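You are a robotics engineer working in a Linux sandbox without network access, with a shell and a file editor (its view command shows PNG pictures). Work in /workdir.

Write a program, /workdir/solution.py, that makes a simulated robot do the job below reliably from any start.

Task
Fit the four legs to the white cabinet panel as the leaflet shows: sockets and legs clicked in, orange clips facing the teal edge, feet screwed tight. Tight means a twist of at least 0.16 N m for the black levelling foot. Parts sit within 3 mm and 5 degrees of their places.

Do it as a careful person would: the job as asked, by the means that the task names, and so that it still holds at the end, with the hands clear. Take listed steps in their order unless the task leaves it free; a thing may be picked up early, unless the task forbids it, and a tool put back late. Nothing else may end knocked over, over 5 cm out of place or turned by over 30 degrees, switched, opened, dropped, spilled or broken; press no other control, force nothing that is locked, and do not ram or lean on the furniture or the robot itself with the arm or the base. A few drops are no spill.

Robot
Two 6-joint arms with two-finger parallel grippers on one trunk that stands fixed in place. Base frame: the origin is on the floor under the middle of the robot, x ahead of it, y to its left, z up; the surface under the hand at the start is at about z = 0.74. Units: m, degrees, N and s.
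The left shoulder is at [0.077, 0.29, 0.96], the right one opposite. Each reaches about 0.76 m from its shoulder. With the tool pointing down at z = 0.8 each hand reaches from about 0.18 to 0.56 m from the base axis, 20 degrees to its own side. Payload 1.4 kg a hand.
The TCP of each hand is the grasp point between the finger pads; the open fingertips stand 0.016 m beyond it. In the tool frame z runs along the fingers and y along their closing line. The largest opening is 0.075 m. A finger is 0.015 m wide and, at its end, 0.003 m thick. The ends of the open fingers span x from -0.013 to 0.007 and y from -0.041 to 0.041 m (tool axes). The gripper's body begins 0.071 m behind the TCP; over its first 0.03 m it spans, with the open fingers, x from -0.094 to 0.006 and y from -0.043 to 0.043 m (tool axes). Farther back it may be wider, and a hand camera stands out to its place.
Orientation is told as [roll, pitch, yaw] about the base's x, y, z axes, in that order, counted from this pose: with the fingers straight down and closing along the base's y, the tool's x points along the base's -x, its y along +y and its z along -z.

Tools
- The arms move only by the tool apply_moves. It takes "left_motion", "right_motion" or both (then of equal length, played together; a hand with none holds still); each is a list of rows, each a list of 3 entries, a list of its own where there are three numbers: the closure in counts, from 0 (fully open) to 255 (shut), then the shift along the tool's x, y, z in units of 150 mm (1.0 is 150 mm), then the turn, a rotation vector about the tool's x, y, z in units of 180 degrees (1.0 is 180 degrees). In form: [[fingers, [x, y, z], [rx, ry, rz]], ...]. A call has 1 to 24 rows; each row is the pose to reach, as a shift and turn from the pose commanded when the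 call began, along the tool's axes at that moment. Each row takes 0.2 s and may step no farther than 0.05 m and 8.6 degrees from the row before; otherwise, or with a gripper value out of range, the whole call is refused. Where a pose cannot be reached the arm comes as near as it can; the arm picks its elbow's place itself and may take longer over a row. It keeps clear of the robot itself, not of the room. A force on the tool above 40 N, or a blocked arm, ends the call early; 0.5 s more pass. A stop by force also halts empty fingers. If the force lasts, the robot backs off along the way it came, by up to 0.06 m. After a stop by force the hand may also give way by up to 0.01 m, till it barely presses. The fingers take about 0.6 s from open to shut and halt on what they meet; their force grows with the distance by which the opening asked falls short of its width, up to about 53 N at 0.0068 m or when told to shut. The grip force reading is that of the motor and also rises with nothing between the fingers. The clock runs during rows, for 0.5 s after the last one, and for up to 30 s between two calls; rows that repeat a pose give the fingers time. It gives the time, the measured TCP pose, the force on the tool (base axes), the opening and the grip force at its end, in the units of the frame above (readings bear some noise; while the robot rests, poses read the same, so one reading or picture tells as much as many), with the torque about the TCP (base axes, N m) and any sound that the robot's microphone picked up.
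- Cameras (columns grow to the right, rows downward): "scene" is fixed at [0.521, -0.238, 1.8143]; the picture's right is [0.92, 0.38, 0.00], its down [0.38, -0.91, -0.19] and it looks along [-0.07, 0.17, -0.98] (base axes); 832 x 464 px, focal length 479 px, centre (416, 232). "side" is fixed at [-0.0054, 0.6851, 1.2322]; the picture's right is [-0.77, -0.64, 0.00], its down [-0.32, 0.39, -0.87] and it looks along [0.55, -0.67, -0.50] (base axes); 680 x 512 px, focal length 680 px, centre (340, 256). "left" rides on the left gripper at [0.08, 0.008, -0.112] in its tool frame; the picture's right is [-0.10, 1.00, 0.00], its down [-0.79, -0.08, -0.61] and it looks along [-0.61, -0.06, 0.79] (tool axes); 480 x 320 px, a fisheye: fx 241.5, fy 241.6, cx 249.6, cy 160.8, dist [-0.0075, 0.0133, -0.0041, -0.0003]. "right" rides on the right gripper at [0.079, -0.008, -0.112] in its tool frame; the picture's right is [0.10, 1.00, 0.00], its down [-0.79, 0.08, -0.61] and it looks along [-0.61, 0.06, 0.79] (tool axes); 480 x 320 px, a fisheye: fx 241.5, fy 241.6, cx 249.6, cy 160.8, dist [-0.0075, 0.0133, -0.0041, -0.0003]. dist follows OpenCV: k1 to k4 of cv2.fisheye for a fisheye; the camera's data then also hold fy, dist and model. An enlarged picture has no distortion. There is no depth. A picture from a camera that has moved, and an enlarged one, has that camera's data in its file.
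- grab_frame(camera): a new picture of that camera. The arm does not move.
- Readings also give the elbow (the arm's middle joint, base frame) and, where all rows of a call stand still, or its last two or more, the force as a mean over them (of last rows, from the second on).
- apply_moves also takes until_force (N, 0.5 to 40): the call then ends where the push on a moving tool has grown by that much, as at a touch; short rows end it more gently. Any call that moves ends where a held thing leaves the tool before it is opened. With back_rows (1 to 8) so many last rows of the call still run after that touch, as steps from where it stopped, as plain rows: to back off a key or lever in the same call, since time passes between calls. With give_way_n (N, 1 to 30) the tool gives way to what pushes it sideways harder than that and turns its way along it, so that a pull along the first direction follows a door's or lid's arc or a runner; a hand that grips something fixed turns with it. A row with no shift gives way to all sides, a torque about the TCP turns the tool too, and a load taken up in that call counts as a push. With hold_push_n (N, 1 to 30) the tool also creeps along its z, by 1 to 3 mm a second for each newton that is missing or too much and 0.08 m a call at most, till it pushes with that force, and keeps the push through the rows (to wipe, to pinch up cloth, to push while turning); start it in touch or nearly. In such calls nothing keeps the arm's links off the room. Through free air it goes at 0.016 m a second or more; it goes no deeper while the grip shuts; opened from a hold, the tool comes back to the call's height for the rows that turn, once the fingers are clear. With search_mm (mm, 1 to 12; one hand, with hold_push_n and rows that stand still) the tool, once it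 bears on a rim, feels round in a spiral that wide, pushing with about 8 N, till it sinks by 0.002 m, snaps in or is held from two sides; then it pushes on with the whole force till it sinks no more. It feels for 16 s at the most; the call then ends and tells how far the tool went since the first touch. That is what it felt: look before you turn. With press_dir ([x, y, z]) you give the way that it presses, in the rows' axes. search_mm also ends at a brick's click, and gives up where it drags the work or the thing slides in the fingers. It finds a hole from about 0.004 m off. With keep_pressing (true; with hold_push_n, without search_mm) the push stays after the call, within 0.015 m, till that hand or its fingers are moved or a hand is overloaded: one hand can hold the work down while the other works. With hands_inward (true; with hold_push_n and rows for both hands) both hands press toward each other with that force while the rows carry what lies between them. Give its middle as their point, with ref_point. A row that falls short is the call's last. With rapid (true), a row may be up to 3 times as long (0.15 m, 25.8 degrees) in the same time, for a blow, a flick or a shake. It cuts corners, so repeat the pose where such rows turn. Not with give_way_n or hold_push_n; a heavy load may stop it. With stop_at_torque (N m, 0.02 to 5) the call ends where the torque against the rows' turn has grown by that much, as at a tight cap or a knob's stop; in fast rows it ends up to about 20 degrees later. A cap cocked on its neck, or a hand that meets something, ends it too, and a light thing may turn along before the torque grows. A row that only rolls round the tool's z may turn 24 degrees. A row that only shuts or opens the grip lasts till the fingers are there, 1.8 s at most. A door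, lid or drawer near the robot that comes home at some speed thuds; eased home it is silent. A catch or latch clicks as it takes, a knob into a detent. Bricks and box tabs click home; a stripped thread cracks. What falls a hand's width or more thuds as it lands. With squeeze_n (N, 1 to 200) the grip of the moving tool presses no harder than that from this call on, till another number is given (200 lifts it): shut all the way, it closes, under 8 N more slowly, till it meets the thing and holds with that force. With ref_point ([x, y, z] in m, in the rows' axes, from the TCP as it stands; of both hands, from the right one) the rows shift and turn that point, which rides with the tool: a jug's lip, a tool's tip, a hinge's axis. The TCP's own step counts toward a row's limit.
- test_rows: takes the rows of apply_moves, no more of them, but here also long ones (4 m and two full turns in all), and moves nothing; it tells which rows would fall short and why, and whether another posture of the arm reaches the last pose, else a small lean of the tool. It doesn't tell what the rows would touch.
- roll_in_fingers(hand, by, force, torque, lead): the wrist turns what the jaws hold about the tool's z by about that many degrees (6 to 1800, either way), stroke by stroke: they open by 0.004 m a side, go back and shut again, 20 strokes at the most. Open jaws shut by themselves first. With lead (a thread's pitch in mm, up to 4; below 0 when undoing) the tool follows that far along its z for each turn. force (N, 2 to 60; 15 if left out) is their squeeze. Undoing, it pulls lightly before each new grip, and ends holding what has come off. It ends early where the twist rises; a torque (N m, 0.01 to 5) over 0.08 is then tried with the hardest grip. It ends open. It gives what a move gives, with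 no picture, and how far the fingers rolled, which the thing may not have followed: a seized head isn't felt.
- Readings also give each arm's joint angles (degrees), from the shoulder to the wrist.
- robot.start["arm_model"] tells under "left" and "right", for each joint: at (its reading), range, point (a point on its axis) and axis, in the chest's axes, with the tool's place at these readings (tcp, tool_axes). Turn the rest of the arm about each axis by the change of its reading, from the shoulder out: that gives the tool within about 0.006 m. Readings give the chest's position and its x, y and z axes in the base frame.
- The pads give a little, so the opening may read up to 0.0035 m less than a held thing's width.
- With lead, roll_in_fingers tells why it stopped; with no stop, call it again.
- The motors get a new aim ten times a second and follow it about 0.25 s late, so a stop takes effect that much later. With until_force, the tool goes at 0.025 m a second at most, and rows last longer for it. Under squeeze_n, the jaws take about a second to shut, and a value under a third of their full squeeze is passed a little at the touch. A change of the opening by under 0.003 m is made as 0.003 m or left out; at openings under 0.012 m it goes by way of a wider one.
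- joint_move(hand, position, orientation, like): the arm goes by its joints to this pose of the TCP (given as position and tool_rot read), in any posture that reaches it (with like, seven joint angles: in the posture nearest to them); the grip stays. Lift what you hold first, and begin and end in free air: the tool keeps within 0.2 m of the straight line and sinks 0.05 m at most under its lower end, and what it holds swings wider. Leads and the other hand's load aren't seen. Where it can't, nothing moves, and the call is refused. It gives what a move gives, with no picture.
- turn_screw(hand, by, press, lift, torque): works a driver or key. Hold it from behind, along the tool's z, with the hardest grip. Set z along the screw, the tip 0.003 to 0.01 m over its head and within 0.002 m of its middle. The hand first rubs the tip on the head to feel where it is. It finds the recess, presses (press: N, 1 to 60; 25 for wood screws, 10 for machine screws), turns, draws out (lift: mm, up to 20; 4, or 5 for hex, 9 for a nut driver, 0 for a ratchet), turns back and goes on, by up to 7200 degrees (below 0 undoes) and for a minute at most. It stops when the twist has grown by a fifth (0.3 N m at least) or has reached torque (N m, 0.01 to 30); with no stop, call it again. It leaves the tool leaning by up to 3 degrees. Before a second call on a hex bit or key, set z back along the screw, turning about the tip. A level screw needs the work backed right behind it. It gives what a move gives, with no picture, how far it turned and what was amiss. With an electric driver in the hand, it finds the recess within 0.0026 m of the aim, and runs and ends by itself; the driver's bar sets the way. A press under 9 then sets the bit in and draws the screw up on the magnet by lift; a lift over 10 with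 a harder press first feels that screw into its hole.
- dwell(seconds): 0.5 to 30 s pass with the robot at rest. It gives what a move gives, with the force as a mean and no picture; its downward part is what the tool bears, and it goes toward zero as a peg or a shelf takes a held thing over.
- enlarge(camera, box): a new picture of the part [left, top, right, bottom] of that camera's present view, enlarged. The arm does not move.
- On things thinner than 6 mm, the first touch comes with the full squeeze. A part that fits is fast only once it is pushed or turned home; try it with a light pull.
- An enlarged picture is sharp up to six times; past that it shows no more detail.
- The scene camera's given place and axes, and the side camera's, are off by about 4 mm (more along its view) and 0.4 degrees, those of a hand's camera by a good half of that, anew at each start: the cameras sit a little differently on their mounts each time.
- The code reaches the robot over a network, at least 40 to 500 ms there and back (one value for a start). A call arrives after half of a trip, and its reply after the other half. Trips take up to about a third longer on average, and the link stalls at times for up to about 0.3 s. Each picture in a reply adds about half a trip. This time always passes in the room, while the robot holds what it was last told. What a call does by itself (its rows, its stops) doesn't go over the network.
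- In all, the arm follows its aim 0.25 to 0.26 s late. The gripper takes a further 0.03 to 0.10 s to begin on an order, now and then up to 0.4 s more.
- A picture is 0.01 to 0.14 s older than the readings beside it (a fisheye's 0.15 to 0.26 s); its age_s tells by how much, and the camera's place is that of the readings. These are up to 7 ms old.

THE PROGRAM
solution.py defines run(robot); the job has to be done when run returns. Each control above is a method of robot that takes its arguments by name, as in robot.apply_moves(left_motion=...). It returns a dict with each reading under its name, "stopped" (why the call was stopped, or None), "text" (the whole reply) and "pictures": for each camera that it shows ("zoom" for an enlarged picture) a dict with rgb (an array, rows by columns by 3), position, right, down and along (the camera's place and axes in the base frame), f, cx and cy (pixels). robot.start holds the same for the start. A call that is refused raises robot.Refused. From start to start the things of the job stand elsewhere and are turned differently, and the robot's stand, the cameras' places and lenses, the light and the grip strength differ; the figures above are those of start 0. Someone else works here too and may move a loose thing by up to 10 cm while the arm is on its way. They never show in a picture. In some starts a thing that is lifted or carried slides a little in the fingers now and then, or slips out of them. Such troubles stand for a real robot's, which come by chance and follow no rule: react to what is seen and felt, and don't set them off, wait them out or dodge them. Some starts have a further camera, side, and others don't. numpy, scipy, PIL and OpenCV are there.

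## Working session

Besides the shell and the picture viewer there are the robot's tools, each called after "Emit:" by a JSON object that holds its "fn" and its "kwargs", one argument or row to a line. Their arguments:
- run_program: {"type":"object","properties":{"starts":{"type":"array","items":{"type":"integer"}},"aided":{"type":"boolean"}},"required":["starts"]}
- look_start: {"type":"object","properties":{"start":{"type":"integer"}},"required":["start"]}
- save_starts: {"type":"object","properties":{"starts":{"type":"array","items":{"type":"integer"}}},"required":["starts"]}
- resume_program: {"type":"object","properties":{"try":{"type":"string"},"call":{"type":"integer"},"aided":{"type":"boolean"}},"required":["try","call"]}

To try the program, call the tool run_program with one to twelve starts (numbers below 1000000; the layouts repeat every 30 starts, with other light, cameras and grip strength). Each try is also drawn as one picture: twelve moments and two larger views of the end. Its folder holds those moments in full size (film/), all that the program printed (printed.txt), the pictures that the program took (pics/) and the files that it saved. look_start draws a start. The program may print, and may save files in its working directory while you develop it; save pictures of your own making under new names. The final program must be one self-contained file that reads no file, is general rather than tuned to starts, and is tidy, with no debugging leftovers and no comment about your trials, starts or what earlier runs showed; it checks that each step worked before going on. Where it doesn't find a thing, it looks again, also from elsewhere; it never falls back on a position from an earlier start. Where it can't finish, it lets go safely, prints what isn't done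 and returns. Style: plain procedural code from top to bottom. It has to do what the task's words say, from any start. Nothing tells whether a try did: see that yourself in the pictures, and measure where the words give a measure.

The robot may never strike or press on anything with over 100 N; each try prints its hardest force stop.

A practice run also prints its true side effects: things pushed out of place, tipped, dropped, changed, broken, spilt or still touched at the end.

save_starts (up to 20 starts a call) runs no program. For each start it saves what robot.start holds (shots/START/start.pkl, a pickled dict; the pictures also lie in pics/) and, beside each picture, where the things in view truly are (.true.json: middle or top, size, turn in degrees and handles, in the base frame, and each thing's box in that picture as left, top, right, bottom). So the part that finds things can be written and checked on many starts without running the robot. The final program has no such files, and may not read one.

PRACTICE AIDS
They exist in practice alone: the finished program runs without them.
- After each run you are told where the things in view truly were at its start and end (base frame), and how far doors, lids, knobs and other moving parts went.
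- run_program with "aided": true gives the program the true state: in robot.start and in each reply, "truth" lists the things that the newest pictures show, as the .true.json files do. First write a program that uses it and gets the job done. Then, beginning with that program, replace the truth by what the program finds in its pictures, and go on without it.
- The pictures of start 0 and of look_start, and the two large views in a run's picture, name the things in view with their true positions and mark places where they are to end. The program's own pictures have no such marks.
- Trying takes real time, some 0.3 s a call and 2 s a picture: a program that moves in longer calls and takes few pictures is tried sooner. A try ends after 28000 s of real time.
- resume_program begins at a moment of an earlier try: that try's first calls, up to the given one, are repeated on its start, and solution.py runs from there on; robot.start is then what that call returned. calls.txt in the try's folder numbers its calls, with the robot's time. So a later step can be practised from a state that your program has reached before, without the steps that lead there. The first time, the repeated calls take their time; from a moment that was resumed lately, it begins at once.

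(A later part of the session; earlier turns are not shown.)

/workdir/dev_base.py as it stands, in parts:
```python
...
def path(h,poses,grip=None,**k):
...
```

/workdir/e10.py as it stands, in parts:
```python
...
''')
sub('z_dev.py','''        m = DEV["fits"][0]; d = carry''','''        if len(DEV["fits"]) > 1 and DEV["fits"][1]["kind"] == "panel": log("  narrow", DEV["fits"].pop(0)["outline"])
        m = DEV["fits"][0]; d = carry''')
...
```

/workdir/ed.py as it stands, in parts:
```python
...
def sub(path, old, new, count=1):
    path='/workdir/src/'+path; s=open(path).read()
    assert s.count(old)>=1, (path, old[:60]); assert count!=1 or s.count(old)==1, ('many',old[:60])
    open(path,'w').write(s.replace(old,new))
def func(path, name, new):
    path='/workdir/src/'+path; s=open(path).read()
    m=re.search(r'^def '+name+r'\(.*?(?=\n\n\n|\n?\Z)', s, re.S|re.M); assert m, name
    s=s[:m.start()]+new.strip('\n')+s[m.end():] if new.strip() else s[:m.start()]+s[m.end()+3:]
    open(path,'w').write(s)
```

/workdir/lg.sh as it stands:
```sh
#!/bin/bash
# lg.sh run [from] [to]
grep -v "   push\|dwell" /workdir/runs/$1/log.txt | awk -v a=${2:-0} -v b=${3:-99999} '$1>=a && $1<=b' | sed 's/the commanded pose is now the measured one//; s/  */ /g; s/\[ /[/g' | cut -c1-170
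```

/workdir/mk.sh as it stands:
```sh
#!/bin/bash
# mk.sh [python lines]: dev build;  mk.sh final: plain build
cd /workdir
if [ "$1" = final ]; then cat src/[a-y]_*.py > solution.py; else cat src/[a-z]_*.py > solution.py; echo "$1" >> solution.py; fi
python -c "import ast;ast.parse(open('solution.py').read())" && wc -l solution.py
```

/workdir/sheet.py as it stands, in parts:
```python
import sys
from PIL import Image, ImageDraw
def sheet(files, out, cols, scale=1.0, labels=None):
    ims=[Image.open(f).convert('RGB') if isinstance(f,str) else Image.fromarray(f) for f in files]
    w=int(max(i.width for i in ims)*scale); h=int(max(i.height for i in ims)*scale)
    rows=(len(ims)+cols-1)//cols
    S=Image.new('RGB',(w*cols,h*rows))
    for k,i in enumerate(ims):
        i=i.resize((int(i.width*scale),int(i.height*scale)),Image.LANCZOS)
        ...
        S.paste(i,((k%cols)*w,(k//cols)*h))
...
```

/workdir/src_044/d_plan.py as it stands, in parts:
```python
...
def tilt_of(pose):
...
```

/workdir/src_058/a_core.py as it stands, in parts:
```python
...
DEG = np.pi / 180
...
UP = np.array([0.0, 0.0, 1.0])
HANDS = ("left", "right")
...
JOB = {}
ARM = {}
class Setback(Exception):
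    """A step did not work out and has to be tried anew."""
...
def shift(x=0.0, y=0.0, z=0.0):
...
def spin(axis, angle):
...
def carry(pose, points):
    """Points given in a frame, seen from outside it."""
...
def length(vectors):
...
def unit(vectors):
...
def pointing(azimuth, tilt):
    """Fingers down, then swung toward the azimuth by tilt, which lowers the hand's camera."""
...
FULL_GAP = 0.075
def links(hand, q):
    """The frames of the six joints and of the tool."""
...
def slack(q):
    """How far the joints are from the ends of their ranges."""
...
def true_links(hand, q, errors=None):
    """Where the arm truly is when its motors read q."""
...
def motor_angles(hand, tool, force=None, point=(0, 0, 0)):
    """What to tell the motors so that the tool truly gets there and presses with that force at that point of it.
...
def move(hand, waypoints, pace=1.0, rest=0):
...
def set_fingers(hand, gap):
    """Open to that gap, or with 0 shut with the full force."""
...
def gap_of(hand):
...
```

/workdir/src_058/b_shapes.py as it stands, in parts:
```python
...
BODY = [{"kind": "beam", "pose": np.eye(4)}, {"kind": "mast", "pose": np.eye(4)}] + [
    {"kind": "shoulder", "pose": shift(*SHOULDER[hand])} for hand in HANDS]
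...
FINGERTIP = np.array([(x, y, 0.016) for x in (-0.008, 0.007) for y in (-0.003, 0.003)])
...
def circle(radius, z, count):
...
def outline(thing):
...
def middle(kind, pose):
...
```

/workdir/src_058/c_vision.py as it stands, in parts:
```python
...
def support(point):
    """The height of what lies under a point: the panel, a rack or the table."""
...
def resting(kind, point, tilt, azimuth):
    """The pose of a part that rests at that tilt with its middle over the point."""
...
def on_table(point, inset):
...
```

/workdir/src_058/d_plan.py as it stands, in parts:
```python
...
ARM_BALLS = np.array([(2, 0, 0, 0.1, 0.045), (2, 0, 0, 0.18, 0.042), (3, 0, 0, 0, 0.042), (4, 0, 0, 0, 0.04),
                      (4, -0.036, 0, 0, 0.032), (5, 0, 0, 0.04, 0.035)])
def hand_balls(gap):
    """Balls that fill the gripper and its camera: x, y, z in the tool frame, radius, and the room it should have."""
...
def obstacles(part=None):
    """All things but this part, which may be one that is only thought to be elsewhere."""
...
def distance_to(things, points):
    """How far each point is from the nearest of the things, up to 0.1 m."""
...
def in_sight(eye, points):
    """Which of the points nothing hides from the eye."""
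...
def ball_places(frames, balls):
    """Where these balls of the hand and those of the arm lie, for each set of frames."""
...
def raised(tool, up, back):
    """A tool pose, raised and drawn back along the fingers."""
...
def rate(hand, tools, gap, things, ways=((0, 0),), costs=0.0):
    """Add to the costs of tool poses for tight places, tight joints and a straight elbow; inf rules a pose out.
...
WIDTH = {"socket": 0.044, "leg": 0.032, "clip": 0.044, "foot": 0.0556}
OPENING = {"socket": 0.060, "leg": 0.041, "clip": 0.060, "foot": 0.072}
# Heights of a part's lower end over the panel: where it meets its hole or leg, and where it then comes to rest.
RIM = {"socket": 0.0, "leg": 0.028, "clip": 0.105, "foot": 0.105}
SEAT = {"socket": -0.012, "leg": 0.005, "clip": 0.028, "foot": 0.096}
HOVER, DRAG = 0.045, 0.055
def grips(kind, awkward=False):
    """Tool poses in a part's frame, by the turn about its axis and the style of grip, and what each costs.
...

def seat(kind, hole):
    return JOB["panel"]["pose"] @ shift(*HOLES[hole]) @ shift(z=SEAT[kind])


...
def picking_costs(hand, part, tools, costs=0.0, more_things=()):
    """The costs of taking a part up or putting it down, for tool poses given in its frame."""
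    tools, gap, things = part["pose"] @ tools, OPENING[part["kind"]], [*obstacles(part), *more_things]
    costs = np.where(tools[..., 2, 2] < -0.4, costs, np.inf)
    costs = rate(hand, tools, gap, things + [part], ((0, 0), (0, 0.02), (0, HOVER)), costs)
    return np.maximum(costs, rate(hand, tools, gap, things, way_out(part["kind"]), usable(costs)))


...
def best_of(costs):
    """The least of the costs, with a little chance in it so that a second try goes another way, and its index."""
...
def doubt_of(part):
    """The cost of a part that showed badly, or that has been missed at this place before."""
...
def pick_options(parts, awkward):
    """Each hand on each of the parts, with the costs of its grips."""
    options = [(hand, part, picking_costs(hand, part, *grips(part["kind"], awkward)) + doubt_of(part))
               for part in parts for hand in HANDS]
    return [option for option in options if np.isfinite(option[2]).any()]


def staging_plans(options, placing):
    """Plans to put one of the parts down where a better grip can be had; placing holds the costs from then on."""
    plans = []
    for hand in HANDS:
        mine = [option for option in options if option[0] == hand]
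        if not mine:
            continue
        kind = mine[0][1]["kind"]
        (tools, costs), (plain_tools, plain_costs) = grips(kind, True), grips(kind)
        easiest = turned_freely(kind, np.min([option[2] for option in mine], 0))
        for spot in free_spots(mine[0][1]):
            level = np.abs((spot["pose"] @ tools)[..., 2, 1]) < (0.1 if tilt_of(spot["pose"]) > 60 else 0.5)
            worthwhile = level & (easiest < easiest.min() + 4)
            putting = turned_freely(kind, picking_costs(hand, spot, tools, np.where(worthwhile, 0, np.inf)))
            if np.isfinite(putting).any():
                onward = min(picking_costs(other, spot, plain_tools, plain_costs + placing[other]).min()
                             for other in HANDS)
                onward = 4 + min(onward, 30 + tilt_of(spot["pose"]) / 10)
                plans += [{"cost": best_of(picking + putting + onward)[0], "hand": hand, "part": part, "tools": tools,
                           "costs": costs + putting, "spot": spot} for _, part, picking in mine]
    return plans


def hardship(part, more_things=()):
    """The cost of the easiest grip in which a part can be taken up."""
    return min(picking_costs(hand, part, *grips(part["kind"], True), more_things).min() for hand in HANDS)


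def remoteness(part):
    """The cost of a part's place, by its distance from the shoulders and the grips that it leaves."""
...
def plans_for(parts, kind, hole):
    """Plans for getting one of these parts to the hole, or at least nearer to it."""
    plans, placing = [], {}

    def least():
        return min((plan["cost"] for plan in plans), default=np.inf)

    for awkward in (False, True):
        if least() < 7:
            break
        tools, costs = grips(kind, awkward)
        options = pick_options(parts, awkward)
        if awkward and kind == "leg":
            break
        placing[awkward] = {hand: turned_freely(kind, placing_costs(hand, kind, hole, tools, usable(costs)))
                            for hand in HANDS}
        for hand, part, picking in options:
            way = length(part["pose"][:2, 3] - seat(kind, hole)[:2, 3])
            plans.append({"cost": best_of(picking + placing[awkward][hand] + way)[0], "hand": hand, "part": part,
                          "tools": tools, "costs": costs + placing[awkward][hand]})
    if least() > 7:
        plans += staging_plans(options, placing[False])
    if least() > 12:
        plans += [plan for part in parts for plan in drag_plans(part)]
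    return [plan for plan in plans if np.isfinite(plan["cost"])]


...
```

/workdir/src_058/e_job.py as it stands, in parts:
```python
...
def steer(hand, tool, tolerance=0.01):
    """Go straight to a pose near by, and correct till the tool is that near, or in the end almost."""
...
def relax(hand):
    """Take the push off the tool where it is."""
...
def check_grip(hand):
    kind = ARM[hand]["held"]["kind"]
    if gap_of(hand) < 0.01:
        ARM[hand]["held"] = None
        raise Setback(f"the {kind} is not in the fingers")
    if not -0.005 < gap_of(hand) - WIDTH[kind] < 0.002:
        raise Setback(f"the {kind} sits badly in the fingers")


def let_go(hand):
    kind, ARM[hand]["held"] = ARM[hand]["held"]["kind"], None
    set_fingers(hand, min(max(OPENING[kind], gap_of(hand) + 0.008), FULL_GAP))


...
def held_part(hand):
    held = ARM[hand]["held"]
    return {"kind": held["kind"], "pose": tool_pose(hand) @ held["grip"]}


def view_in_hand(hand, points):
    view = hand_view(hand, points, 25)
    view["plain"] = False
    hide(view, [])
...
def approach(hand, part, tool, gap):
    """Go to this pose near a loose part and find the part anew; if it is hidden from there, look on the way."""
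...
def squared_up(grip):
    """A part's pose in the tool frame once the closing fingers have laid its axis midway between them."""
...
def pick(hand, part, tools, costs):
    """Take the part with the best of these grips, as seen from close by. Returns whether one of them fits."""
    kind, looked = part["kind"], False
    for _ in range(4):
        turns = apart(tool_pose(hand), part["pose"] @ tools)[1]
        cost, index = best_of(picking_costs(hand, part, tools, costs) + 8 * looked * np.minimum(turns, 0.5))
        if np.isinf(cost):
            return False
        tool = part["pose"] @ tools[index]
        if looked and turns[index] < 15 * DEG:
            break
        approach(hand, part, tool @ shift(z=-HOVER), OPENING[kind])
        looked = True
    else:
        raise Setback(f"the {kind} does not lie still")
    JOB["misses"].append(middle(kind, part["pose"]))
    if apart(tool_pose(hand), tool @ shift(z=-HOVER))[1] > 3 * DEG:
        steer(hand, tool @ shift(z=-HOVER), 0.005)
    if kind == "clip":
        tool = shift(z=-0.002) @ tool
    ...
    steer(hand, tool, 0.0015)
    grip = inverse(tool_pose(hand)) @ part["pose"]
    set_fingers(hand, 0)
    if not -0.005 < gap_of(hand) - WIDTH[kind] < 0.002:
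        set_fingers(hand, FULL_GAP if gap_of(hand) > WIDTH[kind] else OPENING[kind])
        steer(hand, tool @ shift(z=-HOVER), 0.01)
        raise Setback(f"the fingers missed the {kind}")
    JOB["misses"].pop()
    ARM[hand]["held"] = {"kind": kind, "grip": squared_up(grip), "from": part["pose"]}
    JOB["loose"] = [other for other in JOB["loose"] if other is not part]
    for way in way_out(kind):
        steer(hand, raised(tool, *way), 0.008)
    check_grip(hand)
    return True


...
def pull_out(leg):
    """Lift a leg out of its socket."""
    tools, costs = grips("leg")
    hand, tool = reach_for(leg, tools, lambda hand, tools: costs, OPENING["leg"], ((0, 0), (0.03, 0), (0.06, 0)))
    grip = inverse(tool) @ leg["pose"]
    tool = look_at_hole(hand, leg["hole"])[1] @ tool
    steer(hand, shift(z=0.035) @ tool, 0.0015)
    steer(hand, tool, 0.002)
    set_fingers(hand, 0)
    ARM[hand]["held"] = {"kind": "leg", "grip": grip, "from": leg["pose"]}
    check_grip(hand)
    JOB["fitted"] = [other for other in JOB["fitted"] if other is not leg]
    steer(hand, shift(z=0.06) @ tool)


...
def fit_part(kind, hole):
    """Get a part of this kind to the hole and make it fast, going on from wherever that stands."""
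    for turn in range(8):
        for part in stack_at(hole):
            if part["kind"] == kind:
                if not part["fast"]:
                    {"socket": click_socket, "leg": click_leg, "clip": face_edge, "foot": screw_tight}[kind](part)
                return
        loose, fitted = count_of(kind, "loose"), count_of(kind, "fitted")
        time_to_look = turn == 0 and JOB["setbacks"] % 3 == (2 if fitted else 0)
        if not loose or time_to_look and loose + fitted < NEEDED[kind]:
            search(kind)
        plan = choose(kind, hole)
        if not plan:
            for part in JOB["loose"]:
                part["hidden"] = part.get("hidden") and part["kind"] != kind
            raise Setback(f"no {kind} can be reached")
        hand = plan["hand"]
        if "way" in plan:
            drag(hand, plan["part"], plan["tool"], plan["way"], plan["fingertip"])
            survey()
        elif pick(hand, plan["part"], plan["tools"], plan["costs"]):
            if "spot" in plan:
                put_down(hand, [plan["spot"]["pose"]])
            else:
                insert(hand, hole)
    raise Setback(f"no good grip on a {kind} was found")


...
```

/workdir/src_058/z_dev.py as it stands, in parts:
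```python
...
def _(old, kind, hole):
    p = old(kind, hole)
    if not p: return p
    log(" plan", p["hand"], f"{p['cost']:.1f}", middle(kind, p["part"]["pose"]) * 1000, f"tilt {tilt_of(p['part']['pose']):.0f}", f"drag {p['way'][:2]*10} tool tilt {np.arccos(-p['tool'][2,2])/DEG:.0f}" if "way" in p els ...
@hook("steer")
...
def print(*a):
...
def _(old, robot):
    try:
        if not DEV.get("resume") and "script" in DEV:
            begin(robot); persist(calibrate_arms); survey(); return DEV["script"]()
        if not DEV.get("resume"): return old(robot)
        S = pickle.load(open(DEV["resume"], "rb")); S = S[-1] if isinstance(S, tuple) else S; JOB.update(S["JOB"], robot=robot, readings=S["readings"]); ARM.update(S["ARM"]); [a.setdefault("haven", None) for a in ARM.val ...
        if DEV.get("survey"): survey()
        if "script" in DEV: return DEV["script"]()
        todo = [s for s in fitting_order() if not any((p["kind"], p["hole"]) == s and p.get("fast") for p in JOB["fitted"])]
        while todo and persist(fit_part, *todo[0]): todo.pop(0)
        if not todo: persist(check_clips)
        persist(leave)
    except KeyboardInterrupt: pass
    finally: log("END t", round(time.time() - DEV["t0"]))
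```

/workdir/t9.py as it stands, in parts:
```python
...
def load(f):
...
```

```bash
cd /workdir && grep -n "DRAG" src/*.py | cut -c1-170 && python - <<'E'
from ed import *
func('d_plan.py','drag_ways','''
def drag_ways(part):
    """The best strokes by which to draw a part to a better place, with their costs. A leg goes along or across."""
    kind, axis, present = part["kind"], part["pose"][:3, 2], remoteness(part)
    things = [thing for thing in obstacles(part) if thing["kind"] != "table"]
    strokes = np.vstack([circle(DRAG, 0, 4), circle(0.03, 0, 2)]) if kind == "leg" else circle(DRAG, 0, 12)
    ways = []
    for stroke in carry(spin("z", np.arctan2(axis[1], axis[0]) + np.pi / 2), strokes):
        halfway, moved = (dict(part, pose=shift(*share * stroke) @ part["pose"], was=part) for share in (0.5, 1))
        end, cost = middle(kind, moved["pose"]), remoteness(moved)
        room = distance_to(things, np.array([outline(halfway), outline(moved)])).min()
        if on_table(end, 0.025) and cost < present:
            ways.append((cost + 250 * max(0.012 - room, 0) + 2 * ~in_sight(JOB["scene_eye"], end[None])[0], stroke))
    return sorted(ways, key=lambda way: way[0])[:4]
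''')
func('d_plan.py','drag_plans','''
def drag_plans(part):
    """Plans to draw a part out of an awkward place with shut fingertips: on a foot, in a clip, behind the rest.

    A leg rolls, so that a fingertip high on its back will do.
    """
    kind, chance, count = part["kind"], JOB["chance"], 15000
    centre, things, plans = middle(kind, part["pose"]), obstacles(part), []
    on_top = kind == "foot" and abs(part["pose"][2, 2]) > 0.9
    if kind == "leg" and not 60 < tilt_of(part["pose"]) < 120:
        return []
    for way_cost, stroke in drag_ways(part):
        way = unit(stroke)
        back = ((centre - outline(part)) @ way).max()
        behind = (0, 0) if on_top else (0, 0.012) if kind == "clip" else (back - 0.002, back + 0.022)
        highest = centre[2] + (0.021 if on_top else 0.012 if kind == "leg" else 0.002)
        heights = (highest if on_top else support(centre)[0] + 0.003, highest)
        tips = centre - way * chance.uniform(*behind, (count, 1))
        tips[:, 2] = chance.uniform(*heights, count)
        tilts = chance.uniform(0, 68, count) * DEG
        tools = shift(*tips.T) @ pointing(chance.uniform(-180, 180, count) * DEG, tilts)
        tools = tools @ spin("z", chance.uniform(-180, 180, count) * DEG)
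        corners = FINGERTIP[carry(tools, FINGERTIP)[..., 2].argmin(1)]
        tools = tools @ shift(*-corners.T)
        nearer = shift(*way * (0 if on_top or kind == "clip" else 0.003 if kind == "leg" else 0.005))
        for hand in HANDS:
            costs = rate(hand, tools, 0, things + [part], ((0, 0), (0.015, 0), (0.03, 0), (0.02, HOVER)),
                         tilts**2 + 150 * (tips[:, 2] - tips[:, 2].min()))
            for change, others in ((nearer, things + [part]), (shift(*stroke), things)):
                costs = rate(hand, change @ tools, 0, others, ((0, 0), (0.03, 0)), costs)
            if np.isfinite(costs).any():
                cost, index = best_of(costs)
                plans.append({"cost": 10 + (way_cost + cost) / 2, "hand": hand, "part": part, "tool": tools[index],
                              "stroke": stroke, "fingertip": corners[index] if on_top else None})
    return plans
''')
E
cat > t60.py <<'E'
from offl import *
np.set_printoptions(precision=3)
for f in sys.argv[1:]:
    T,S=pickle.load(open(f,'rb')); JOB.update(S['JOB'],readings=S['readings']); ARM.update(S['ARM']); JOB['setbacks']=0
    part=min(JOB['loose'],key=lambda p:length(middle(p['kind'],p['pose'])[:2]-(0.17,0.095))); kind=part['kind']; c=middle(kind,part['pose'])
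    t0=time.time(); print(f,kind,c,'hardship',hardship(part),[(round(float(c),1),(w[:2]*1000).round().tolist()) for c,w in drag_ways(part)])
    for p in drag_plans(part): print('   ',p['hand'],f"{p['cost']:.1f}",p['stroke'][:2],'z',p['tool'][:3,2],'x',p['tool'][:3,0],'tip',((carry(p['tool'],(0,0,0.016))-c)*1000).round())
    print('   ',round(time.time()-t0),'s')
E
python t60.py runs/058_start247/s_0407.pkl; ls runs/052_start217/s_* runs/043_start187/s_* | tr '\n' ' '
```

```text
src/d_plan.py:158:HOVER, DRAG = 0.045, 0.055
src/d_plan.py:314:        halfway, moved = (dict(part, pose=shift(*step * way) @ part["pose"], was=part) for step in (DRAG / 2, DRAG))
src/d_plan.py:345:            for change, others in ((nearer, things + [part]), (shift(*DRAG * way), things)):
src/e_job.py:461:    for step in np.linspace(0, DRAG, 5):
src/e_job.py:467:    part.update(pose=shift(*DRAG * way) @ part["pose"], hidden=False)
runs/058_start247/s_0407.pkl leg [0.169 0.097 0.756] hardship inf [(8.0, [30.0, -0.0]), (10.7, [55.0, -0.0])]
    9 s
runs/043_start187/s_0009.pkl runs/043_start187/s_0063.pkl runs/043_start187/s_0098.pkl runs/043_start187/s_0129.pkl runs/043_start187/s_0161.pkl runs/043_start187/s_0193.pkl runs/043_start187/s_0217.pkl runs/043_start187/s_0242.pkl runs/043_start187/s_0264.pkl runs/043_start187/s_0304.pkl runs/043_start187/s_0348.pkl runs/043_start187/s_0407.pkl runs/043_start187/s_0414.pkl runs/043_start187/s_0421.pkl runs/043_start187/s_0428.pkl runs/043_start187/s_0435.pkl runs/043_start187/s_0442.pkl runs/043_start187/s_0449.pkl runs/043_start187/s_0456.pkl runs/043_start187/s_0463.pkl runs/043_start187/s_0470.pkl runs/052_start217/s_0009.pkl runs/052_start217/s_0086.pkl runs/052_start217/s_0120.pkl runs/052_start217/s_0143.pkl runs/052_start217/s_0178.pkl runs/052_start217/s_0214.pkl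 runs/052_start217/s_0243.pkl runs/052_start217/s_0272.pkl runs/052_start217/s_0318.pkl runs/052_start217/s_0361.pkl runs/052_start217/s_0424.pkl runs/052_start217/s_0478.pkl runs/052_start217/s_0549.pkl runs/052_start217/s_0628.pkl runs/052_start217/s_0704.pkl runs/052_start217/s_0744.pkl runs/052_start217/s_0832.pkl runs/052_start217/s_0909.pkl runs/052_start217/s_0974.pkl runs/052_start217/s_1017.pkl 
```

```bash
cd /workdir && cat > t61.py <<'E'
from offl import *
np.set_printoptions(precision=2)
T,S=pickle.load(open(sys.argv[1],'rb')); JOB.update(S['JOB'],readings=S['readings']); ARM.update(S['ARM']); JOB['setbacks']=0
part=min(JOB['loose'],key=lambda p:length(middle(p['kind'],p['pose'])[:2]-(0.17,0.095))); kind=part['kind']; centre=middle(kind,part['pose'])
ch=np.random.default_rng(1); n=60000; way=np.array([1.,0,0]); things=obstacles(part); print(centre*1000)
for back,h in ((0.008,0.019),(0.013,0.015),(0.018,0.011)):
  tips=np.tile(centre-way*back+h*UP,(n,1)); tips[:,1]+=ch.uniform(-0.02,0.02,n); tilts=ch.uniform(0,68,n)*DEG
  tools = shift(*tips.T) @ pointing(ch.uniform(-180, 180, n) * DEG, tilts) @ spin("z", ch.uniform(-180, 180, n) * DEG)
  corners = FINGERTIP[carry(tools, FINGERTIP)[..., 2].argmin(1)]; tools = tools @ shift(*-corners.T)
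  for hand in HANDS:
    q=motor_angles(hand,tools); ok=slack(q)>0; q=q[ok]; w=tools[ok]
    balls=hand_balls(0); wanted=np.append(balls[:, 4], [0.012] * len(ARM_BALLS)); rad=np.append(balls[:, 3], ARM_BALLS[:, 4])
    pts=ball_places(true_links(hand,q),balls); R={}
    for t in things+[dict(part,me=1)]:
        r=((distance_to([t],pts)-rad)-(0.4*wanted-0.0008)).min(1); k='me' if 'me' in t else t['kind']; R[k]=np.minimum(R.get(k,1),r)
    R['guard']=((distance_to(BODY,ball_places(links(hand,q),balls))-0.003-rad)-(0.4*wanted-0.0008)).min(1)
    tot=np.min(list(R.values()),0); good=np.flatnonzero(tot>0)
    c=[np.isfinite(rate(hand,w[good],0,things+[part],(wy,))).sum() for wy in ((0.015,0),(0.03,0),(0.02,HOVER),(0.005,0.02),(0.005,0.045))] if len(good) else ''
    print(back,h,hand,len(q),'free',len(good),c)
    for i in np.argsort(-tot)[:2]:
        print('    z',w[i,:3,2],'x',w[i,:3,0],'q',(q[i]/DEG).round(),{k:round(float(v[i])*1000,1) for k,v in R.items() if v[i]<0.008})
E
python t61.py runs/058_start247/s_0407.pkl | sed 's/np.int64//g'
```

```text
[168.5   96.87 755.75]
0.008 0.019 left 35098 free 2 [(0), (0), (2), (2), (2)]
    z [-0.73 -0.15 -0.66] x [-0.07 -0.95  0.29] q [-30.  40. 122.  57.  30. -96.] {'foot': 4.7, 'leg': 2.3, 'me': 4.5, 'guard': 0.2}
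    z [-0.69 -0.27 -0.67] x [ 0.04 -0.94  0.34] q [ -30.   37.  128.   49.   36. -102.] {'foot': 2.4, 'leg': 2.9, 'me': 3.7, 'guard': 0.1}
0.008 0.019 right 29256 free 3 [(0), (0), (3), (3), (3)]
    z [-0.38  0.58 -0.72] x [-0.57  0.46  0.68] q [ 54.  39. 122.   1. -42. 110.] {'beam': 1.9, 'socket': 4.6, 'leg': 3.4, 'panel': 3.2, 'me': 1.2, 'guard': 0.3}
    z [-0.43  0.45 -0.78] x [-0.6   0.5   0.62] q [ 52.  38. 117.  18. -39. 101.] {'beam': 2.3, 'me': 1.9, 'guard': 0.1}
0.013 0.015 left 35089 free 0 
    z [-0.71 -0.2  -0.68] x [ 0.09 -0.98  0.19] q [ -28.   37.  129.   52.   31. -107.] {'beam': 7.5, 'leg': -2.0, 'me': 2.9, 'guard': -2.0}
    z [-0.67  0.3  -0.68] x [0.1  0.94 0.31] q [-55.  56.  89.  77.  24.  43.] {'beam': 6.3, 'leg': -1.3, 'me': -0.2, 'guard': -2.2}
0.013 0.015 right 29223 free 0 
    z [-0.61  0.32 -0.73] x [-0.32  0.73  0.6 ] q [ 52.  46. 106.  39. -44. 111.] {'beam': 1.2, 'leg': -2.5, 'panel': 4.3, 'me': -2.5, 'guard': -1.8}
    z [-0.43  0.48 -0.77] x [-0.52  0.56  0.64] q [ 54.  40. 117.  13. -40. 110.] {'beam': 0.9, 'socket': 6.8, 'leg': 5.0, 'panel': 6.1, 'me': -2.4, 'guard': -3.2}
0.018 0.011 left 35283 free 0 
    z [-0.72 -0.19 -0.67] x [-0.01 -0.96  0.28] q [ -32.   39.  126.   51.   33. -102.] {'beam': 6.1, 'foot': -1.6, 'leg': -2.5, 'me': -1.7, 'guard': -3.4}
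    z [-0.72 -0.08 -0.68] x [-0.13 -0.96  0.26] q [-33.  41. 123.  56.  28. -97.] {'beam': 5.7, 'foot': 1.2, 'leg': -0.1, 'me': -0.6, 'guard': -3.9}
0.018 0.011 right 29379 free 0 
    z [-0.54  0.26 -0.8 ] x [-0.45  0.72  0.54] q [ 54.  44. 106.  39. -38. 109.] {'beam': -3.6, 'leg': 4.9, 'me': -4.9, 'guard': -5.0}
    z [-0.52  0.27 -0.81] x [-0.41  0.75  0.52] q [ 55.  43. 106.  36. -37. 115.] {'beam': -4.4, 'leg': 2.8, 'me': -4.3, 'guard': -5.3}
```

```bash
cd /workdir && python - <<'E'
from ed import *
sub('d_plan.py','HOVER, DRAG = 0.045, 0.055','HOVER, DRAG, ROLL = 0.045, 0.055, 0.032')
sub('d_plan.py','circle(0.03, 0, 2)]) if kind','circle(ROLL, 0, 2)]) if kind')
func('d_plan.py','drag_plans','''
def fingertip_poses(tips):
    """Tool poses, turned at random, with the lowest corner of the shut fingertips at these points, and that corner."""
    turns = JOB["chance"].uniform((-180, 0, -180), (180, 68, 180), (len(tips), 3)).T * DEG
    tools = shift(*tips.T) @ pointing(*turns[:2]) @ spin("z", turns[2])
    corners = FINGERTIP[carry(tools, FINGERTIP)[..., 2].argmin(1)]
    return tools @ shift(*-corners.T), corners


def drag_plans(part):
    """Plans to draw a part out of an awkward place with shut fingertips: in a clip, on a foot, behind the rest.

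    A short stroke on top of a leg rolls it.
    """
    kind, things, plans = part["kind"], obstacles(part), []
    centre, top = middle(kind, part["pose"]), outline(part)[:, 2].max()
    if kind == "leg" and not 60 < tilt_of(part["pose"]) < 120:
        return []
    for way_cost, stroke in drag_ways(part):
        way = unit(stroke)
        on_top = length(stroke) < DRAG - 0.001 or kind == "foot" and abs(part["pose"][2, 2]) > 0.9
        back = ((centre - outline(part)) @ way).max()
        behind = (0.003, 0.007) if on_top else (0, 0.012) if kind == "clip" else (back, back + 0.022)
        heights = (top + 0.004,) * 2 if on_top else (support(centre)[0] + 0.003, centre[2] + 0.003)
        tips = centre - way * JOB["chance"].uniform(*behind, (40000, 1))
        tips[:, 2] = JOB["chance"].uniform(*heights, len(tips))
        tools, corners = fingertip_poses(tips)
        near = (0.005, 0.012) if on_top else (0.03, 0)
        nearer = shift(*way * (0 if on_top or kind == "clip" else 0.005))
        for hand in HANDS:
            costs = rate(hand, tools, 0, things + [part], ((0, 0), np.divide(near, 2), near, (0.02, HOVER)),
                         np.arccos(-tools[:, 2, 2]) ** 2 + 150 * (tips[:, 2] - tips[:, 2].min()))
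            for change, others in ((nearer, things + [part]), (shift(*stroke), things)):
                costs = rate(hand, change @ tools, 0, others, ((0, 0), near), costs)
            if np.isfinite(costs).any():
                cost, index = best_of(costs)
                plans.append({"cost": 10 + (way_cost + cost) / 2, "hand": hand, "part": part, "tool": tools[index],
                              "stroke": stroke, "near": near, "fingertip": corners[index] if on_top else None})
    return plans
''')
func('e_job.py','drag','''
def drag(hand, part, tool, stroke, near, fingertip):
    """Draw a part along the table with the shut fingertips; where one is given, that corner bears on its top."""
    before = middle(part["kind"], part["pose"])
    approach(hand, part, raised(tool, 0.02, HOVER), 0)
    tool = shift(*(middle(part["kind"], part["pose"]) - before)[:2]) @ tool
    steer(hand, raised(tool, *near), 0.002)
    steer(hand, tool, 0.002)
    for step in np.linspace(0, stroke, 5):
        pulled = shift(*step) @ tool
        if fingertip is None:
            steer(hand, shift(*0.2 * step) @ pulled, 0.005)
        else:
            force = 4 * (0.3 * unit(stroke) - UP)
            move(hand, [motor_angles(hand, shift(z=-0.005) @ pulled, force, fingertip)], 0.2, rest=1)
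    part.update(pose=shift(*stroke) @ part["pose"], hidden=False)
    relax(hand)
    steer(hand, raised(pulled, *near))
''')
sub('e_job.py','''        if "way" in plan:
            drag(hand, plan["part"], plan["tool"], plan["way"], plan["fingertip"])''','''        if "stroke" in plan:
            drag(hand, plan["part"], plan["tool"], plan["stroke"], plan["near"], plan["fingertip"])''')
sub('z_dev.py','''f"drag {p['way'][:2]*10} tool tilt {np.arccos(-p['tool'][2,2])/DEG:.0f}" if "way" in p''','''f"drag {p['stroke'][:2]*1000} top {p['fingertip'] is not None} tool tilt {np.arccos(-p['tool'][2,2])/DEG:.0f}" if "stroke" in p''')
E
grep -n "STEP ('leg'" runs/058_start247/log.txt runs/052_start217/log.txt runs/043_start187/log.txt | awk -F'[: ]' '{print $1,$3}' | awk '!s[$1]++'; python t60.py runs/058_start247/s_0407.pkl runs/052_start217/s_0243.pkl runs/043_start187/s_0242.pkl
```

```text
runs/058_start247/log.txt 233
runs/052_start217/log.txt 243
runs/043_start187/log.txt 193
runs/058_start247/s_0407.pkl leg [0.169 0.097 0.756] hardship inf [(6.6, [32.0, -0.0]), (10.7, [55.0, -0.0])]
    left 15.1 [ 0.032 -0.   ] z [-0.692 -0.31  -0.652] x [ 0.144 -0.944  0.296] tip [-4. -7. 26.]
    13 s
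runs/052_start217/s_0243.pkl leg [0.181 0.094 0.756] hardship 7.222935669464866 [(6.8, [32.0, 0.0]), (8.6, [55.0, 0.0])]
    left 13.6 [0.032 0.   ] z [-0.469  0.247 -0.848] x [-0.439 -0.899 -0.019] tip [-3.  7. 24.]
    right 13.8 [0.032 0.   ] z [-0.632  0.474 -0.613] x [-0.533 -0.84  -0.101] tip [-1.  7. 25.]
    12 s
runs/043_start187/s_0242.pkl leg [0.181 0.154 0.756] hardship 6.553095004910764 [(5.1, [32.0, 5.0]), (5.1, [8.0, -54.0]), (5.9, [54.0, 8.0])]
    left 12.7 [0.032 0.005] z [-0.542 -0.116 -0.833] x [-0.082 -0.978  0.19 ] tip [-7. -8. 23.]
    right 12.9 [0.032 0.005] z [-0.598  0.474 -0.646] x [-0.53  -0.839 -0.125] tip [-4.  6. 23.]
    left 17.2 [ 0.008 -0.054] z [-0.727  0.003 -0.687] x [ 0.084 -0.992 -0.093] tip [-12.  66.  -2.]
    16 s
```

```bash
cd /workdir && ls runs/058_start247/state_0233.pkl && ./mk.sh 'DEV.update(resume="/workdir/runs/058_start247/state_0233.pkl", stop=330, verbose=1)'
```

```text
runs/058_start247/state_0233.pkl
2274 solution.py
```

Emit:
{"fn": "resume_program", "kwargs": {
  "try": "058_start247",
  "call": 233,
  "aided": true
}}

```text
start 247: the program ran to its end; ended at 636 s after 99 calls; force stops 0; side effects: none; picture: runs/059_start247/film.png
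truly, at the start (base frame, m): white cabinet panel middle [0.352, -0.03, 0.749], turned -90.0 degrees; orange plinth clip middle [0.453, 0.297, 0.748], turned 124.0 degrees; orange plinth clip middle [0.511, -0.32, 0.748], turned 141.0 degrees; black leg socket middle [0.431, 0.185, 0.764], turned -88.0 degrees; grey cabinet leg middle [0.178, 0.095, 0.756], turned -166.0 degrees; black levelling foot middle [0.258, 0.184, 0.757], turned -73.0 degrees; black leg socket middle [0.611, -0.301, 0.76], turned -156.0 degrees; grey cabinet leg middle [0.512, -0.211, 0.756], turned 4.0 degrees; black levelling foot middle [0.309, -0.365, 0.757], turned -91.0 degrees; black leg socket middle [0.581, 0.3, 0.76], turned 131.0 degrees; grey cabinet leg middle [0.268, 0.363, 0.756], turned -155.0 degrees; black levelling foot middle [0.228, 0.272, 0.757], turned -94.0 degrees; black leg socket middle [0.276, -0.285, 0.76], turned -34.0 degrees; grey cabinet leg middle [0.195, -0.357, 0.756], turned 166.0 degrees; black levelling foot middle [0.185, -0.25, 0.757], turned -132.0 degrees; socket rack middle [0.375, -0.238, 0.748], turned -93.0 degrees
truly, at the end (base frame, m): white cabinet panel middle [0.351, -0.03, 0.749], turned -90.0 degrees; orange plinth clip middle [0.453, 0.297, 0.748], turned 124.0 degrees; orange plinth clip middle [0.511, -0.32, 0.748], turned 141.0 degrees; black leg socket middle [0.429, 0.075, 0.766], turned 6.0 degrees; grey cabinet leg middle [0.429, 0.075, 0.813], turned 45.0 degrees; black levelling foot middle [0.258, 0.184, 0.757], turned -73.0 degrees; black leg socket middle [0.279, -0.135, 0.767], turned -51.0 degrees; grey cabinet leg middle [0.512, -0.211, 0.756], turned 4.0 degrees; black levelling foot middle [0.309, -0.365, 0.757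], turned -91.0 degrees; black leg socket middle [0.279, 0.075, 0.767], turned 24.0 degrees; grey cabinet leg middle [0.268, 0.363, 0.756], turned -155.0 degrees; black levelling foot middle [0.228, 0.272, 0.757], turned -94.0 degrees; black leg socket middle [0.429, -0.135, 0.766], turned -23.0 degrees; grey cabinet leg middle [0.195, -0.357, 0.756], turned 166.0 degrees; black levelling foot middle [0.185, -0.25, 0.757], turned -132.0 degrees; shelf pin box middle [0.224, -0.668, 0.903], turned -86.0 degrees
```

```bash
cd /workdir && ./lg.sh $(ls runs | tail -1) | head -50
```

```text
240 survey ccffffllll panel [345.9 -28. ] -180.0 off [-8.1 2. 0. ]
240 STEP ('leg', 0) t 289
240 plan left 13.2 [168.5 97. 755.7] tilt 89 drag [32. -0.2] top True tool tilt 39
244 look_at share 0.86 found 152 moved [-0.9 -0.4 -1. ] 1deg err[-2.3 -0.4 -1.3] tilt 89/90
245 steer 1 [-0.8 0.8 -1.5] 0.5deg lag [0.1 0.7 -0. 0.1 0.6 0.1]
246 steer 1 [-0.5 -0.1 -1.8] 0.3deg lag [-0.1 0.2 0.4 -0.2 0.5 -0. ]
253 steer 1 [1.3 0. -0.2] 0.3deg lag [0. -0.4 -0.1 0.3 0.3 -0. ]
263 survey ccffffllll panel [345.9 -28. ] -180.0 off [-8.1 2. 0. ]
263 plan left 8.9 [185.8 96.7 755.5] tilt 89 stage [284.6 -55.4]
268 look_at share 0.88 found 156 moved [-0. -0.1 0.5] 3deg err[-1.1 -0.3 -0. ] tilt 92/90
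269 steer 1 [-1.1 0.8 -0.1] 0.1deg lag [-0.1 0.5 0.1 -0.2 -0.1 -0.1]
271 steer 2 [0. -0.1 -1.2] 0.2deg lag [0.1 0.3 -0.2 0. 0.5 0.3]
272 shut 0.0302 tilt 26
273 steer 1 [0.9 -0.5 0.5] 0.2deg lag [0.2 -0.5 0. 0. -0.1 0. ]
274 steer 1 [-0.2 0.1 -0.5] 0.3deg lag [0.2 -0.7 -0.2 0.2 -0.3 -0.1]
279 in_hand share 0.86 found 72 moved [-2.9 0.2 2.8] [0. -4.8 0.1] err[3.5 3. -2.6] tilt 86/89
279 wide 0.86 56 m18 swing 178 near m34 m29
281 steer 2 [-0.1 0.1 -0.2] 0.4deg lag [0.1 -0.4 0.1 -0.5 0.4 0.1]
282 steer 1 [-0.7 0.8 1.5] 0.2deg lag [0.2 0.6 0.3 -0.9 -0.2 0. ]
284 steer 1 [0.6 0.3 -1.2] 0.4deg lag [-0.2 -0.8 0.1 -0. -0.3 -0.4]
284 plan left 1.1 [320. -20. 774.] tilt 90 
288 look_at share 0.83 found 140 moved [1.4 -6.1 0.3] 2deg err[1.5 1. 0.3] tilt 89/90
292 steer 4 [0. 0.2 -0.2] 0.2deg lag [0. -0.5 0.4 -0.4 -0.3 -0. ]
293 steer 1 [-0.9 0.4 -0. ] 0.3deg lag [0. 0.5 0.1 -0.3 -0.1 0.2]
294 shut 0.0304 tilt 21
295 steer 1 [-0.7 0.4 -2.1] 0.4deg lag [0.3 -0.6 -0.4 0.4 0.5 0.2]
296 steer 1 [-0.2 0.7 -0.2] 0.2deg lag [0.2 -0.6 -0.4 0.3 0.5 0.1]
297 in_hand share 1.00 found 62 moved [-4.7 0.4 3.4] [0. -1.6 0. ] err[-0.5 -0.7 -1.3] tilt 90/90
301 in_hand share 1.00 found 65 moved [-0.5 -0.4 1.1] [0.1 -0.5 0.2] err[1. -0.5 -3.2] tilt 1/0
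303 narrow 2
303 at_hole share 1.00 found 146 moved [0.4 1.9 0.2] [-0.3 0.1 0.3] | socket 0.89 19 top [-0.2 0.9 0.2] tilt 0.1
305 steer 2 [-0.6 -0.5 -1.6] 0.2deg lag [0. 0.5 -0.6 0.7 1. 0.6]
307 enters True [-0.8 -1.6 -14.6] tilt 70
308 sinks True [0.1 0.6 3.2]
311 steer 1 [0.3 -1.7 0.1] 0.5deg lag [0.2 -0.6 0. 0.1 -0.3 0. ]
316 at_hole share 1.00 found 95 moved [0.5 0.4 -0.2] [-0.1 0. -0. ] | leg 0.88 150 top [-1.3 -0.2 2.9] tilt 0.2
317 steer 1 [-0.2 0.1 -0.4] 0.2deg lag [0. 0.5 0.1 -0.1 -0.4 0.3]
320 ! ['heard: snap']
320 pressed [-0.9 0.1 -1.9] tilt 0
322 steer 1 [0.1 -0.2 -0.5] 0.2deg lag [0.1 -0.6 0. 0.1 0.2 0.1]
332 survey ccfffflll panel [345.9 -27.9] -179.9 off [-8.1 2.1 0. ]
332 STEP ('leg', 1) t 446
332 END t 446
```

```bash
cd /workdir && for r in 233:289 210:564 212:269 213:312 214:190 216:158; do ./lg.sh 058_start${r%:*} ${r#*:} ${r#*:} | head -1; done; ./lg.sh 058_start210 495 520; ./lg.sh 058_start233 185 194; ./lg.sh 058_start219 366 375; grep -h "calibrate" runs/058_*/log.txt | sed 's/  */ /g' | awk '{m=0;n=0; for(i=4;i<=NF;i++){x=$i; gsub(/[\[\]]/,"",x); if(x!=""){n++; if(x+0>m)m=x+0}}; printf "%s:%d/%.1f ",$3,n,m}'; echo; grep -h " wide " runs/058_*/log.txt | awk '{w=substr($5,2); a=substr($9,2); b=substr($10,2); n=(a+0>b+0)?a:b; d=w-n; if(d>2) print; c++} END{print c}'
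```

```text
289 look_at share 0.10 found 63 moved [-60.2 29.3 35.6] 89deg err[-116.9 86.8 34.1] tilt 2/90
564 look_at share 0.11 found 124 moved [13.4 -10.1 0.6] 0deg err[-75.9 15. 0.7] tilt 0/0
269 look_at share 0.10 found 117 moved [-3.8 -7.7 -0.8] 18deg err[97.6 -3. -1.3] tilt 88/90
312 look_at share 0.03 found 68 moved [4.6 -39. 34.6] 91deg err[-72.5 -59.6 34.2] tilt 179/90
190 look_at share 0.09 found 108 moved [9.6 -9.8 5.4] 105deg err[-26. 30.9 6. ] tilt 104/29
158 look_at share 0.00 found 91 moved [-2. -16.6 5.1] 104deg err[87.2 -12.9 5.9] tilt 104/0
498 look_at share 0.99 found 117 moved [1.4 0.1 -2.3] 1deg err[1.8 0.5 -2.8] tilt 0/0 head 0.2
498 plan left 6.7 [737.1 217.7 745.1] tilt 0 
501 look_at share 0.98 found 116 moved [-0.2 -1.4 0.2] 0deg err[1.6 -0.9 -2.6] tilt 0/0 head 0.1
506 PRINT Setback: the fingers missed the clip.
506 via persist > fit_part > pick
516 survey cffff panel [452.1 -33.3] 179.9 off [-1.9 -3.3 0. ]
516 STEP ('clip', 3) t 875
516 plan left 1.7 [694.8 221.4 747.4] tilt 1 
519 look_at share 0.99 found 115 moved [1.6 0.4 -1.8] 0deg err[1.9 1.3 -2.5] tilt 0/0 head -0.0
187 look_at share 0.88 found 129 moved [-0.2 2.7 -0.4] 1deg err[-1.1 2.8 0.4] tilt 1/0
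191 shut 0.0421 tilt 52
193 ! stopped in row 5 (right hand): the held thing left the tool; 
194 PRINT Setback: the right arm stopped: stopped in row 5 (right hand): the held thing left the tool; .
194 via persist > fit_part > pick > steer > nudge > move
372 shut 0.0307 tilt 9
374 ! stopped in row 5 (right hand): the held thing left the tool; 
375 PRINT Setback: the right arm stopped: stopped in row 5 (right hand): the held thing left the tool; .
375 via persist > fit_part > pick > steer > nudge > move
left:10/1.8 right:10/2.2 left:10/1.2 right:10/1.4 left:10/2.1 right:10/1.4 left:10/1.7 right:10/0.9 left:10/1.6 right:10/1.4 left:8/3.5 persist:8/0.0 left:10/1.9 right:10/1.0 left:10/1.1 right:10/2.0 left:10/1.7 right:10/1.6 left:10/1.1 right:10/2.1 left:10/1.7 right:10/1.4 left:10/1.5 right:10/1.8 left:10/1.3 right:10/1.1 
56
```

```bash
cd /workdir && python - <<'E'
from ed import *
sub('d_plan.py','''OPENING = {"socket": 0.060, "leg": 0.041, "clip": 0.060, "foot": 0.072}
''','''OPENING = {"socket": 0.060, "leg": 0.041, "clip": 0.060, "foot": 0.072}
# Bottom up, a socket is gripped like a foot, and a foot like a socket.
TWIN = {"socket": "foot", "foot": "socket"}
''')
sub('d_plan.py','''def seat(kind, hole):''','''def is_upturned(part):
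    return part["kind"] in TWIN and tilt_of(part["pose"]) > 125


def grips_on(part, awkward):
    """The grips that suit a part the way it lies."""
    if not is_upturned(part):
        return grips(part["kind"], awkward)
    tools, costs = grips(TWIN[part["kind"]], awkward)
    return shift(z=0.04) @ spin("x", np.pi) @ tools, np.where(tools[..., 2, 2] < -0.4, costs, np.inf)


def gripped_as(kind, tools):
    """The kind whose width and opening go with these tool poses in a part's frame."""
    return TWIN[kind] if kind in TWIN and tools[..., 2, 2].mean() > 0.25 else kind


def seat(kind, hole):''')
sub('d_plan.py','''    tools, gap, things = part["pose"] @ tools, OPENING[part["kind"]], [*obstacles(part), *more_things]
''','''    gap, things = OPENING[gripped_as(part["kind"], tools)], [*obstacles(part), *more_things]
    tools = part["pose"] @ tools
''')
sub('d_plan.py','''picking_costs(hand, part, *grips(part["kind"], awkward)) + doubt_of(part))''','''picking_costs(hand, part, *grips_on(part, awkward)) + doubt_of(part))''')
sub('d_plan.py','''(plain_tools, plain_costs) = grips(kind, True), grips(kind)''','''(plain_tools, plain_costs) = grips_on(mine[0][1], True), grips(kind)''')
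sub('d_plan.py','''picking_costs(hand, part, *grips(part["kind"], True), more_things)''','''picking_costs(hand, part, *grips_on(part, True), more_things)''')
sub('d_plan.py','''        options = pick_options(parts, awkward)
''','''        options = pick_options([part for part in parts if not is_upturned(part)], awkward)
''')
sub('d_plan.py','''        plans += staging_plans(options, placing[False])
''','''        plans += staging_plans(options, placing[False])
        plans += staging_plans(pick_options(filter(is_upturned, parts), True), placing[False])
''')
sub('e_job.py','''    kind = ARM[hand]["held"]["kind"]
    if gap_of(hand) < 0.01:
        ARM[hand]["held"] = None
        raise Setback(f"the {kind} is not in the fingers")
    if not -0.005 < gap_of(hand) - WIDTH[kind] < 0.002:
        raise Setback(f"the {kind} sits badly in the fingers")
''','''    held = ARM[hand]["held"]
    if gap_of(hand) < 0.01:
        ARM[hand]["held"] = None
        raise Setback(f"the {held['kind']} is not in the fingers")
    if not -0.005 < gap_of(hand) - WIDTH[held["like"]] < 0.002:
        raise Setback(f"the {held['kind']} sits badly in the fingers")
''')
sub('e_job.py','''    kind, ARM[hand]["held"] = ARM[hand]["held"]["kind"], None
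    set_fingers(hand, min(max(OPENING[kind], gap_of''','''    like, ARM[hand]["held"] = ARM[hand]["held"]["like"], None
    set_fingers(hand, min(max(OPENING[like], gap_of''')
sub('e_job.py','''    kind, looked = part["kind"], False
''','''    kind, like, looked = part["kind"], gripped_as(part["kind"], tools), False
''')
sub('e_job.py','''approach(hand, part, tool @ shift(z=-HOVER), OPENING[kind])''','''approach(hand, part, tool @ shift(z=-HOVER), OPENING[like])''')
sub('e_job.py','''    if not -0.005 < gap_of(hand) - WIDTH[kind] < 0.002:
        set_fingers(hand, FULL_GAP if gap_of(hand) > WIDTH[kind] else OPENING[kind])''','''    if not -0.005 < gap_of(hand) - WIDTH[like] < 0.002:
        set_fingers(hand, FULL_GAP if gap_of(hand) > WIDTH[like] else OPENING[like])''')
sub('e_job.py','''{"kind": kind, "grip": squared_up(grip), "from": part["pose"]}''','''{"kind": kind, "like": like, "grip": squared_up(grip), "from": part["pose"]}''')
sub('e_job.py','''{"kind": "leg", "grip": grip, "from": leg["pose"]}''','''{"kind": "leg", "like": "leg", "grip": grip, "from": leg["pose"]}''')
sub('z_dev.py','''[a.setdefault("haven", None) for a in ARM.values()];''','''[a["held"].setdefault("like", a["held"]["kind"]) for a in ARM.values() if a["held"]];''')
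E
cat > t62.py <<'E'
from offl import *
np.set_printoptions(precision=3)
for f,kind in (('runs/058_start221/'+sorted(os.path.basename(x) for x in glob.glob('runs/058_start221/s_*'))[k],kd) for k,kd in ((1,'socket'),(11,'foot'))) if (os:=__import__('os')) else ():
    T,S=pickle.load(open(f,'rb')); JOB.update(S['JOB'],readings=S['readings']); ARM.update(S['ARM']); JOB['setbacks']=0
    for part in [p for p in JOB['loose'] if p['kind']==kind]:
        keep=part['pose']; part['pose']=resting(kind,middle(kind,keep),180,0); t0=time.time()
        plans=plans_for([part],kind,3); p=min(plans,key=lambda p:p['cost']) if plans else None
        print(f[-10:],kind,middle(kind,part['pose']),'hard',round(hardship(part),1),p and (p['hand'],round(p['cost'],1),'stroke' in p,'spot' in p and (round(tilt_of(p['spot']['pose'])),p['spot']['pose'][:2,3])),round(time.time()-t0),'s',flush=True)
        part['pose']=keep
E
python t62.py | sed 's/np.float64//g'
```

```text
s_0080.pkl socket [ 0.275 -0.198  0.76 ] hard 0.0 ('left', (10.9), False, (104, array([ 0.48 , -0.061]))) 22 s
s_0080.pkl socket [0.438 0.193 0.776] hard 0.0 ('left', (10.5), False, (104, array([ 0.4  , -0.061]))) 20 s
s_0080.pkl socket [0.528 0.193 0.776] hard 0.0 ('left', (11.7), False, (104, array([ 0.48 , -0.081]))) 18 s
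s_0080.pkl socket [ 0.561 -0.377  0.76 ] hard 0.1 ('right', (10.7), True, False) 17 s
s_0482.pkl foot [0.286 0.308 0.757] hard 0.0 ('left', (13.7), False, (74, array([ 0.384, -0.02 ]))) 19 s
s_0482.pkl foot [ 0.285 -0.051  0.757] hard 0.0 ('right', (15.0), False, (74, array([ 0.384, -0.02 ]))) 20 s
s_0482.pkl foot [ 0.375 -0.335  0.757] hard 0.0 ('right', (13.8), False, (74, array([ 0.384, -0.02 ]))) 12 s
s_0482.pkl foot [0.666 0.287 0.757] hard 0.3 ('left', (10.2), True, False) 14 s
```

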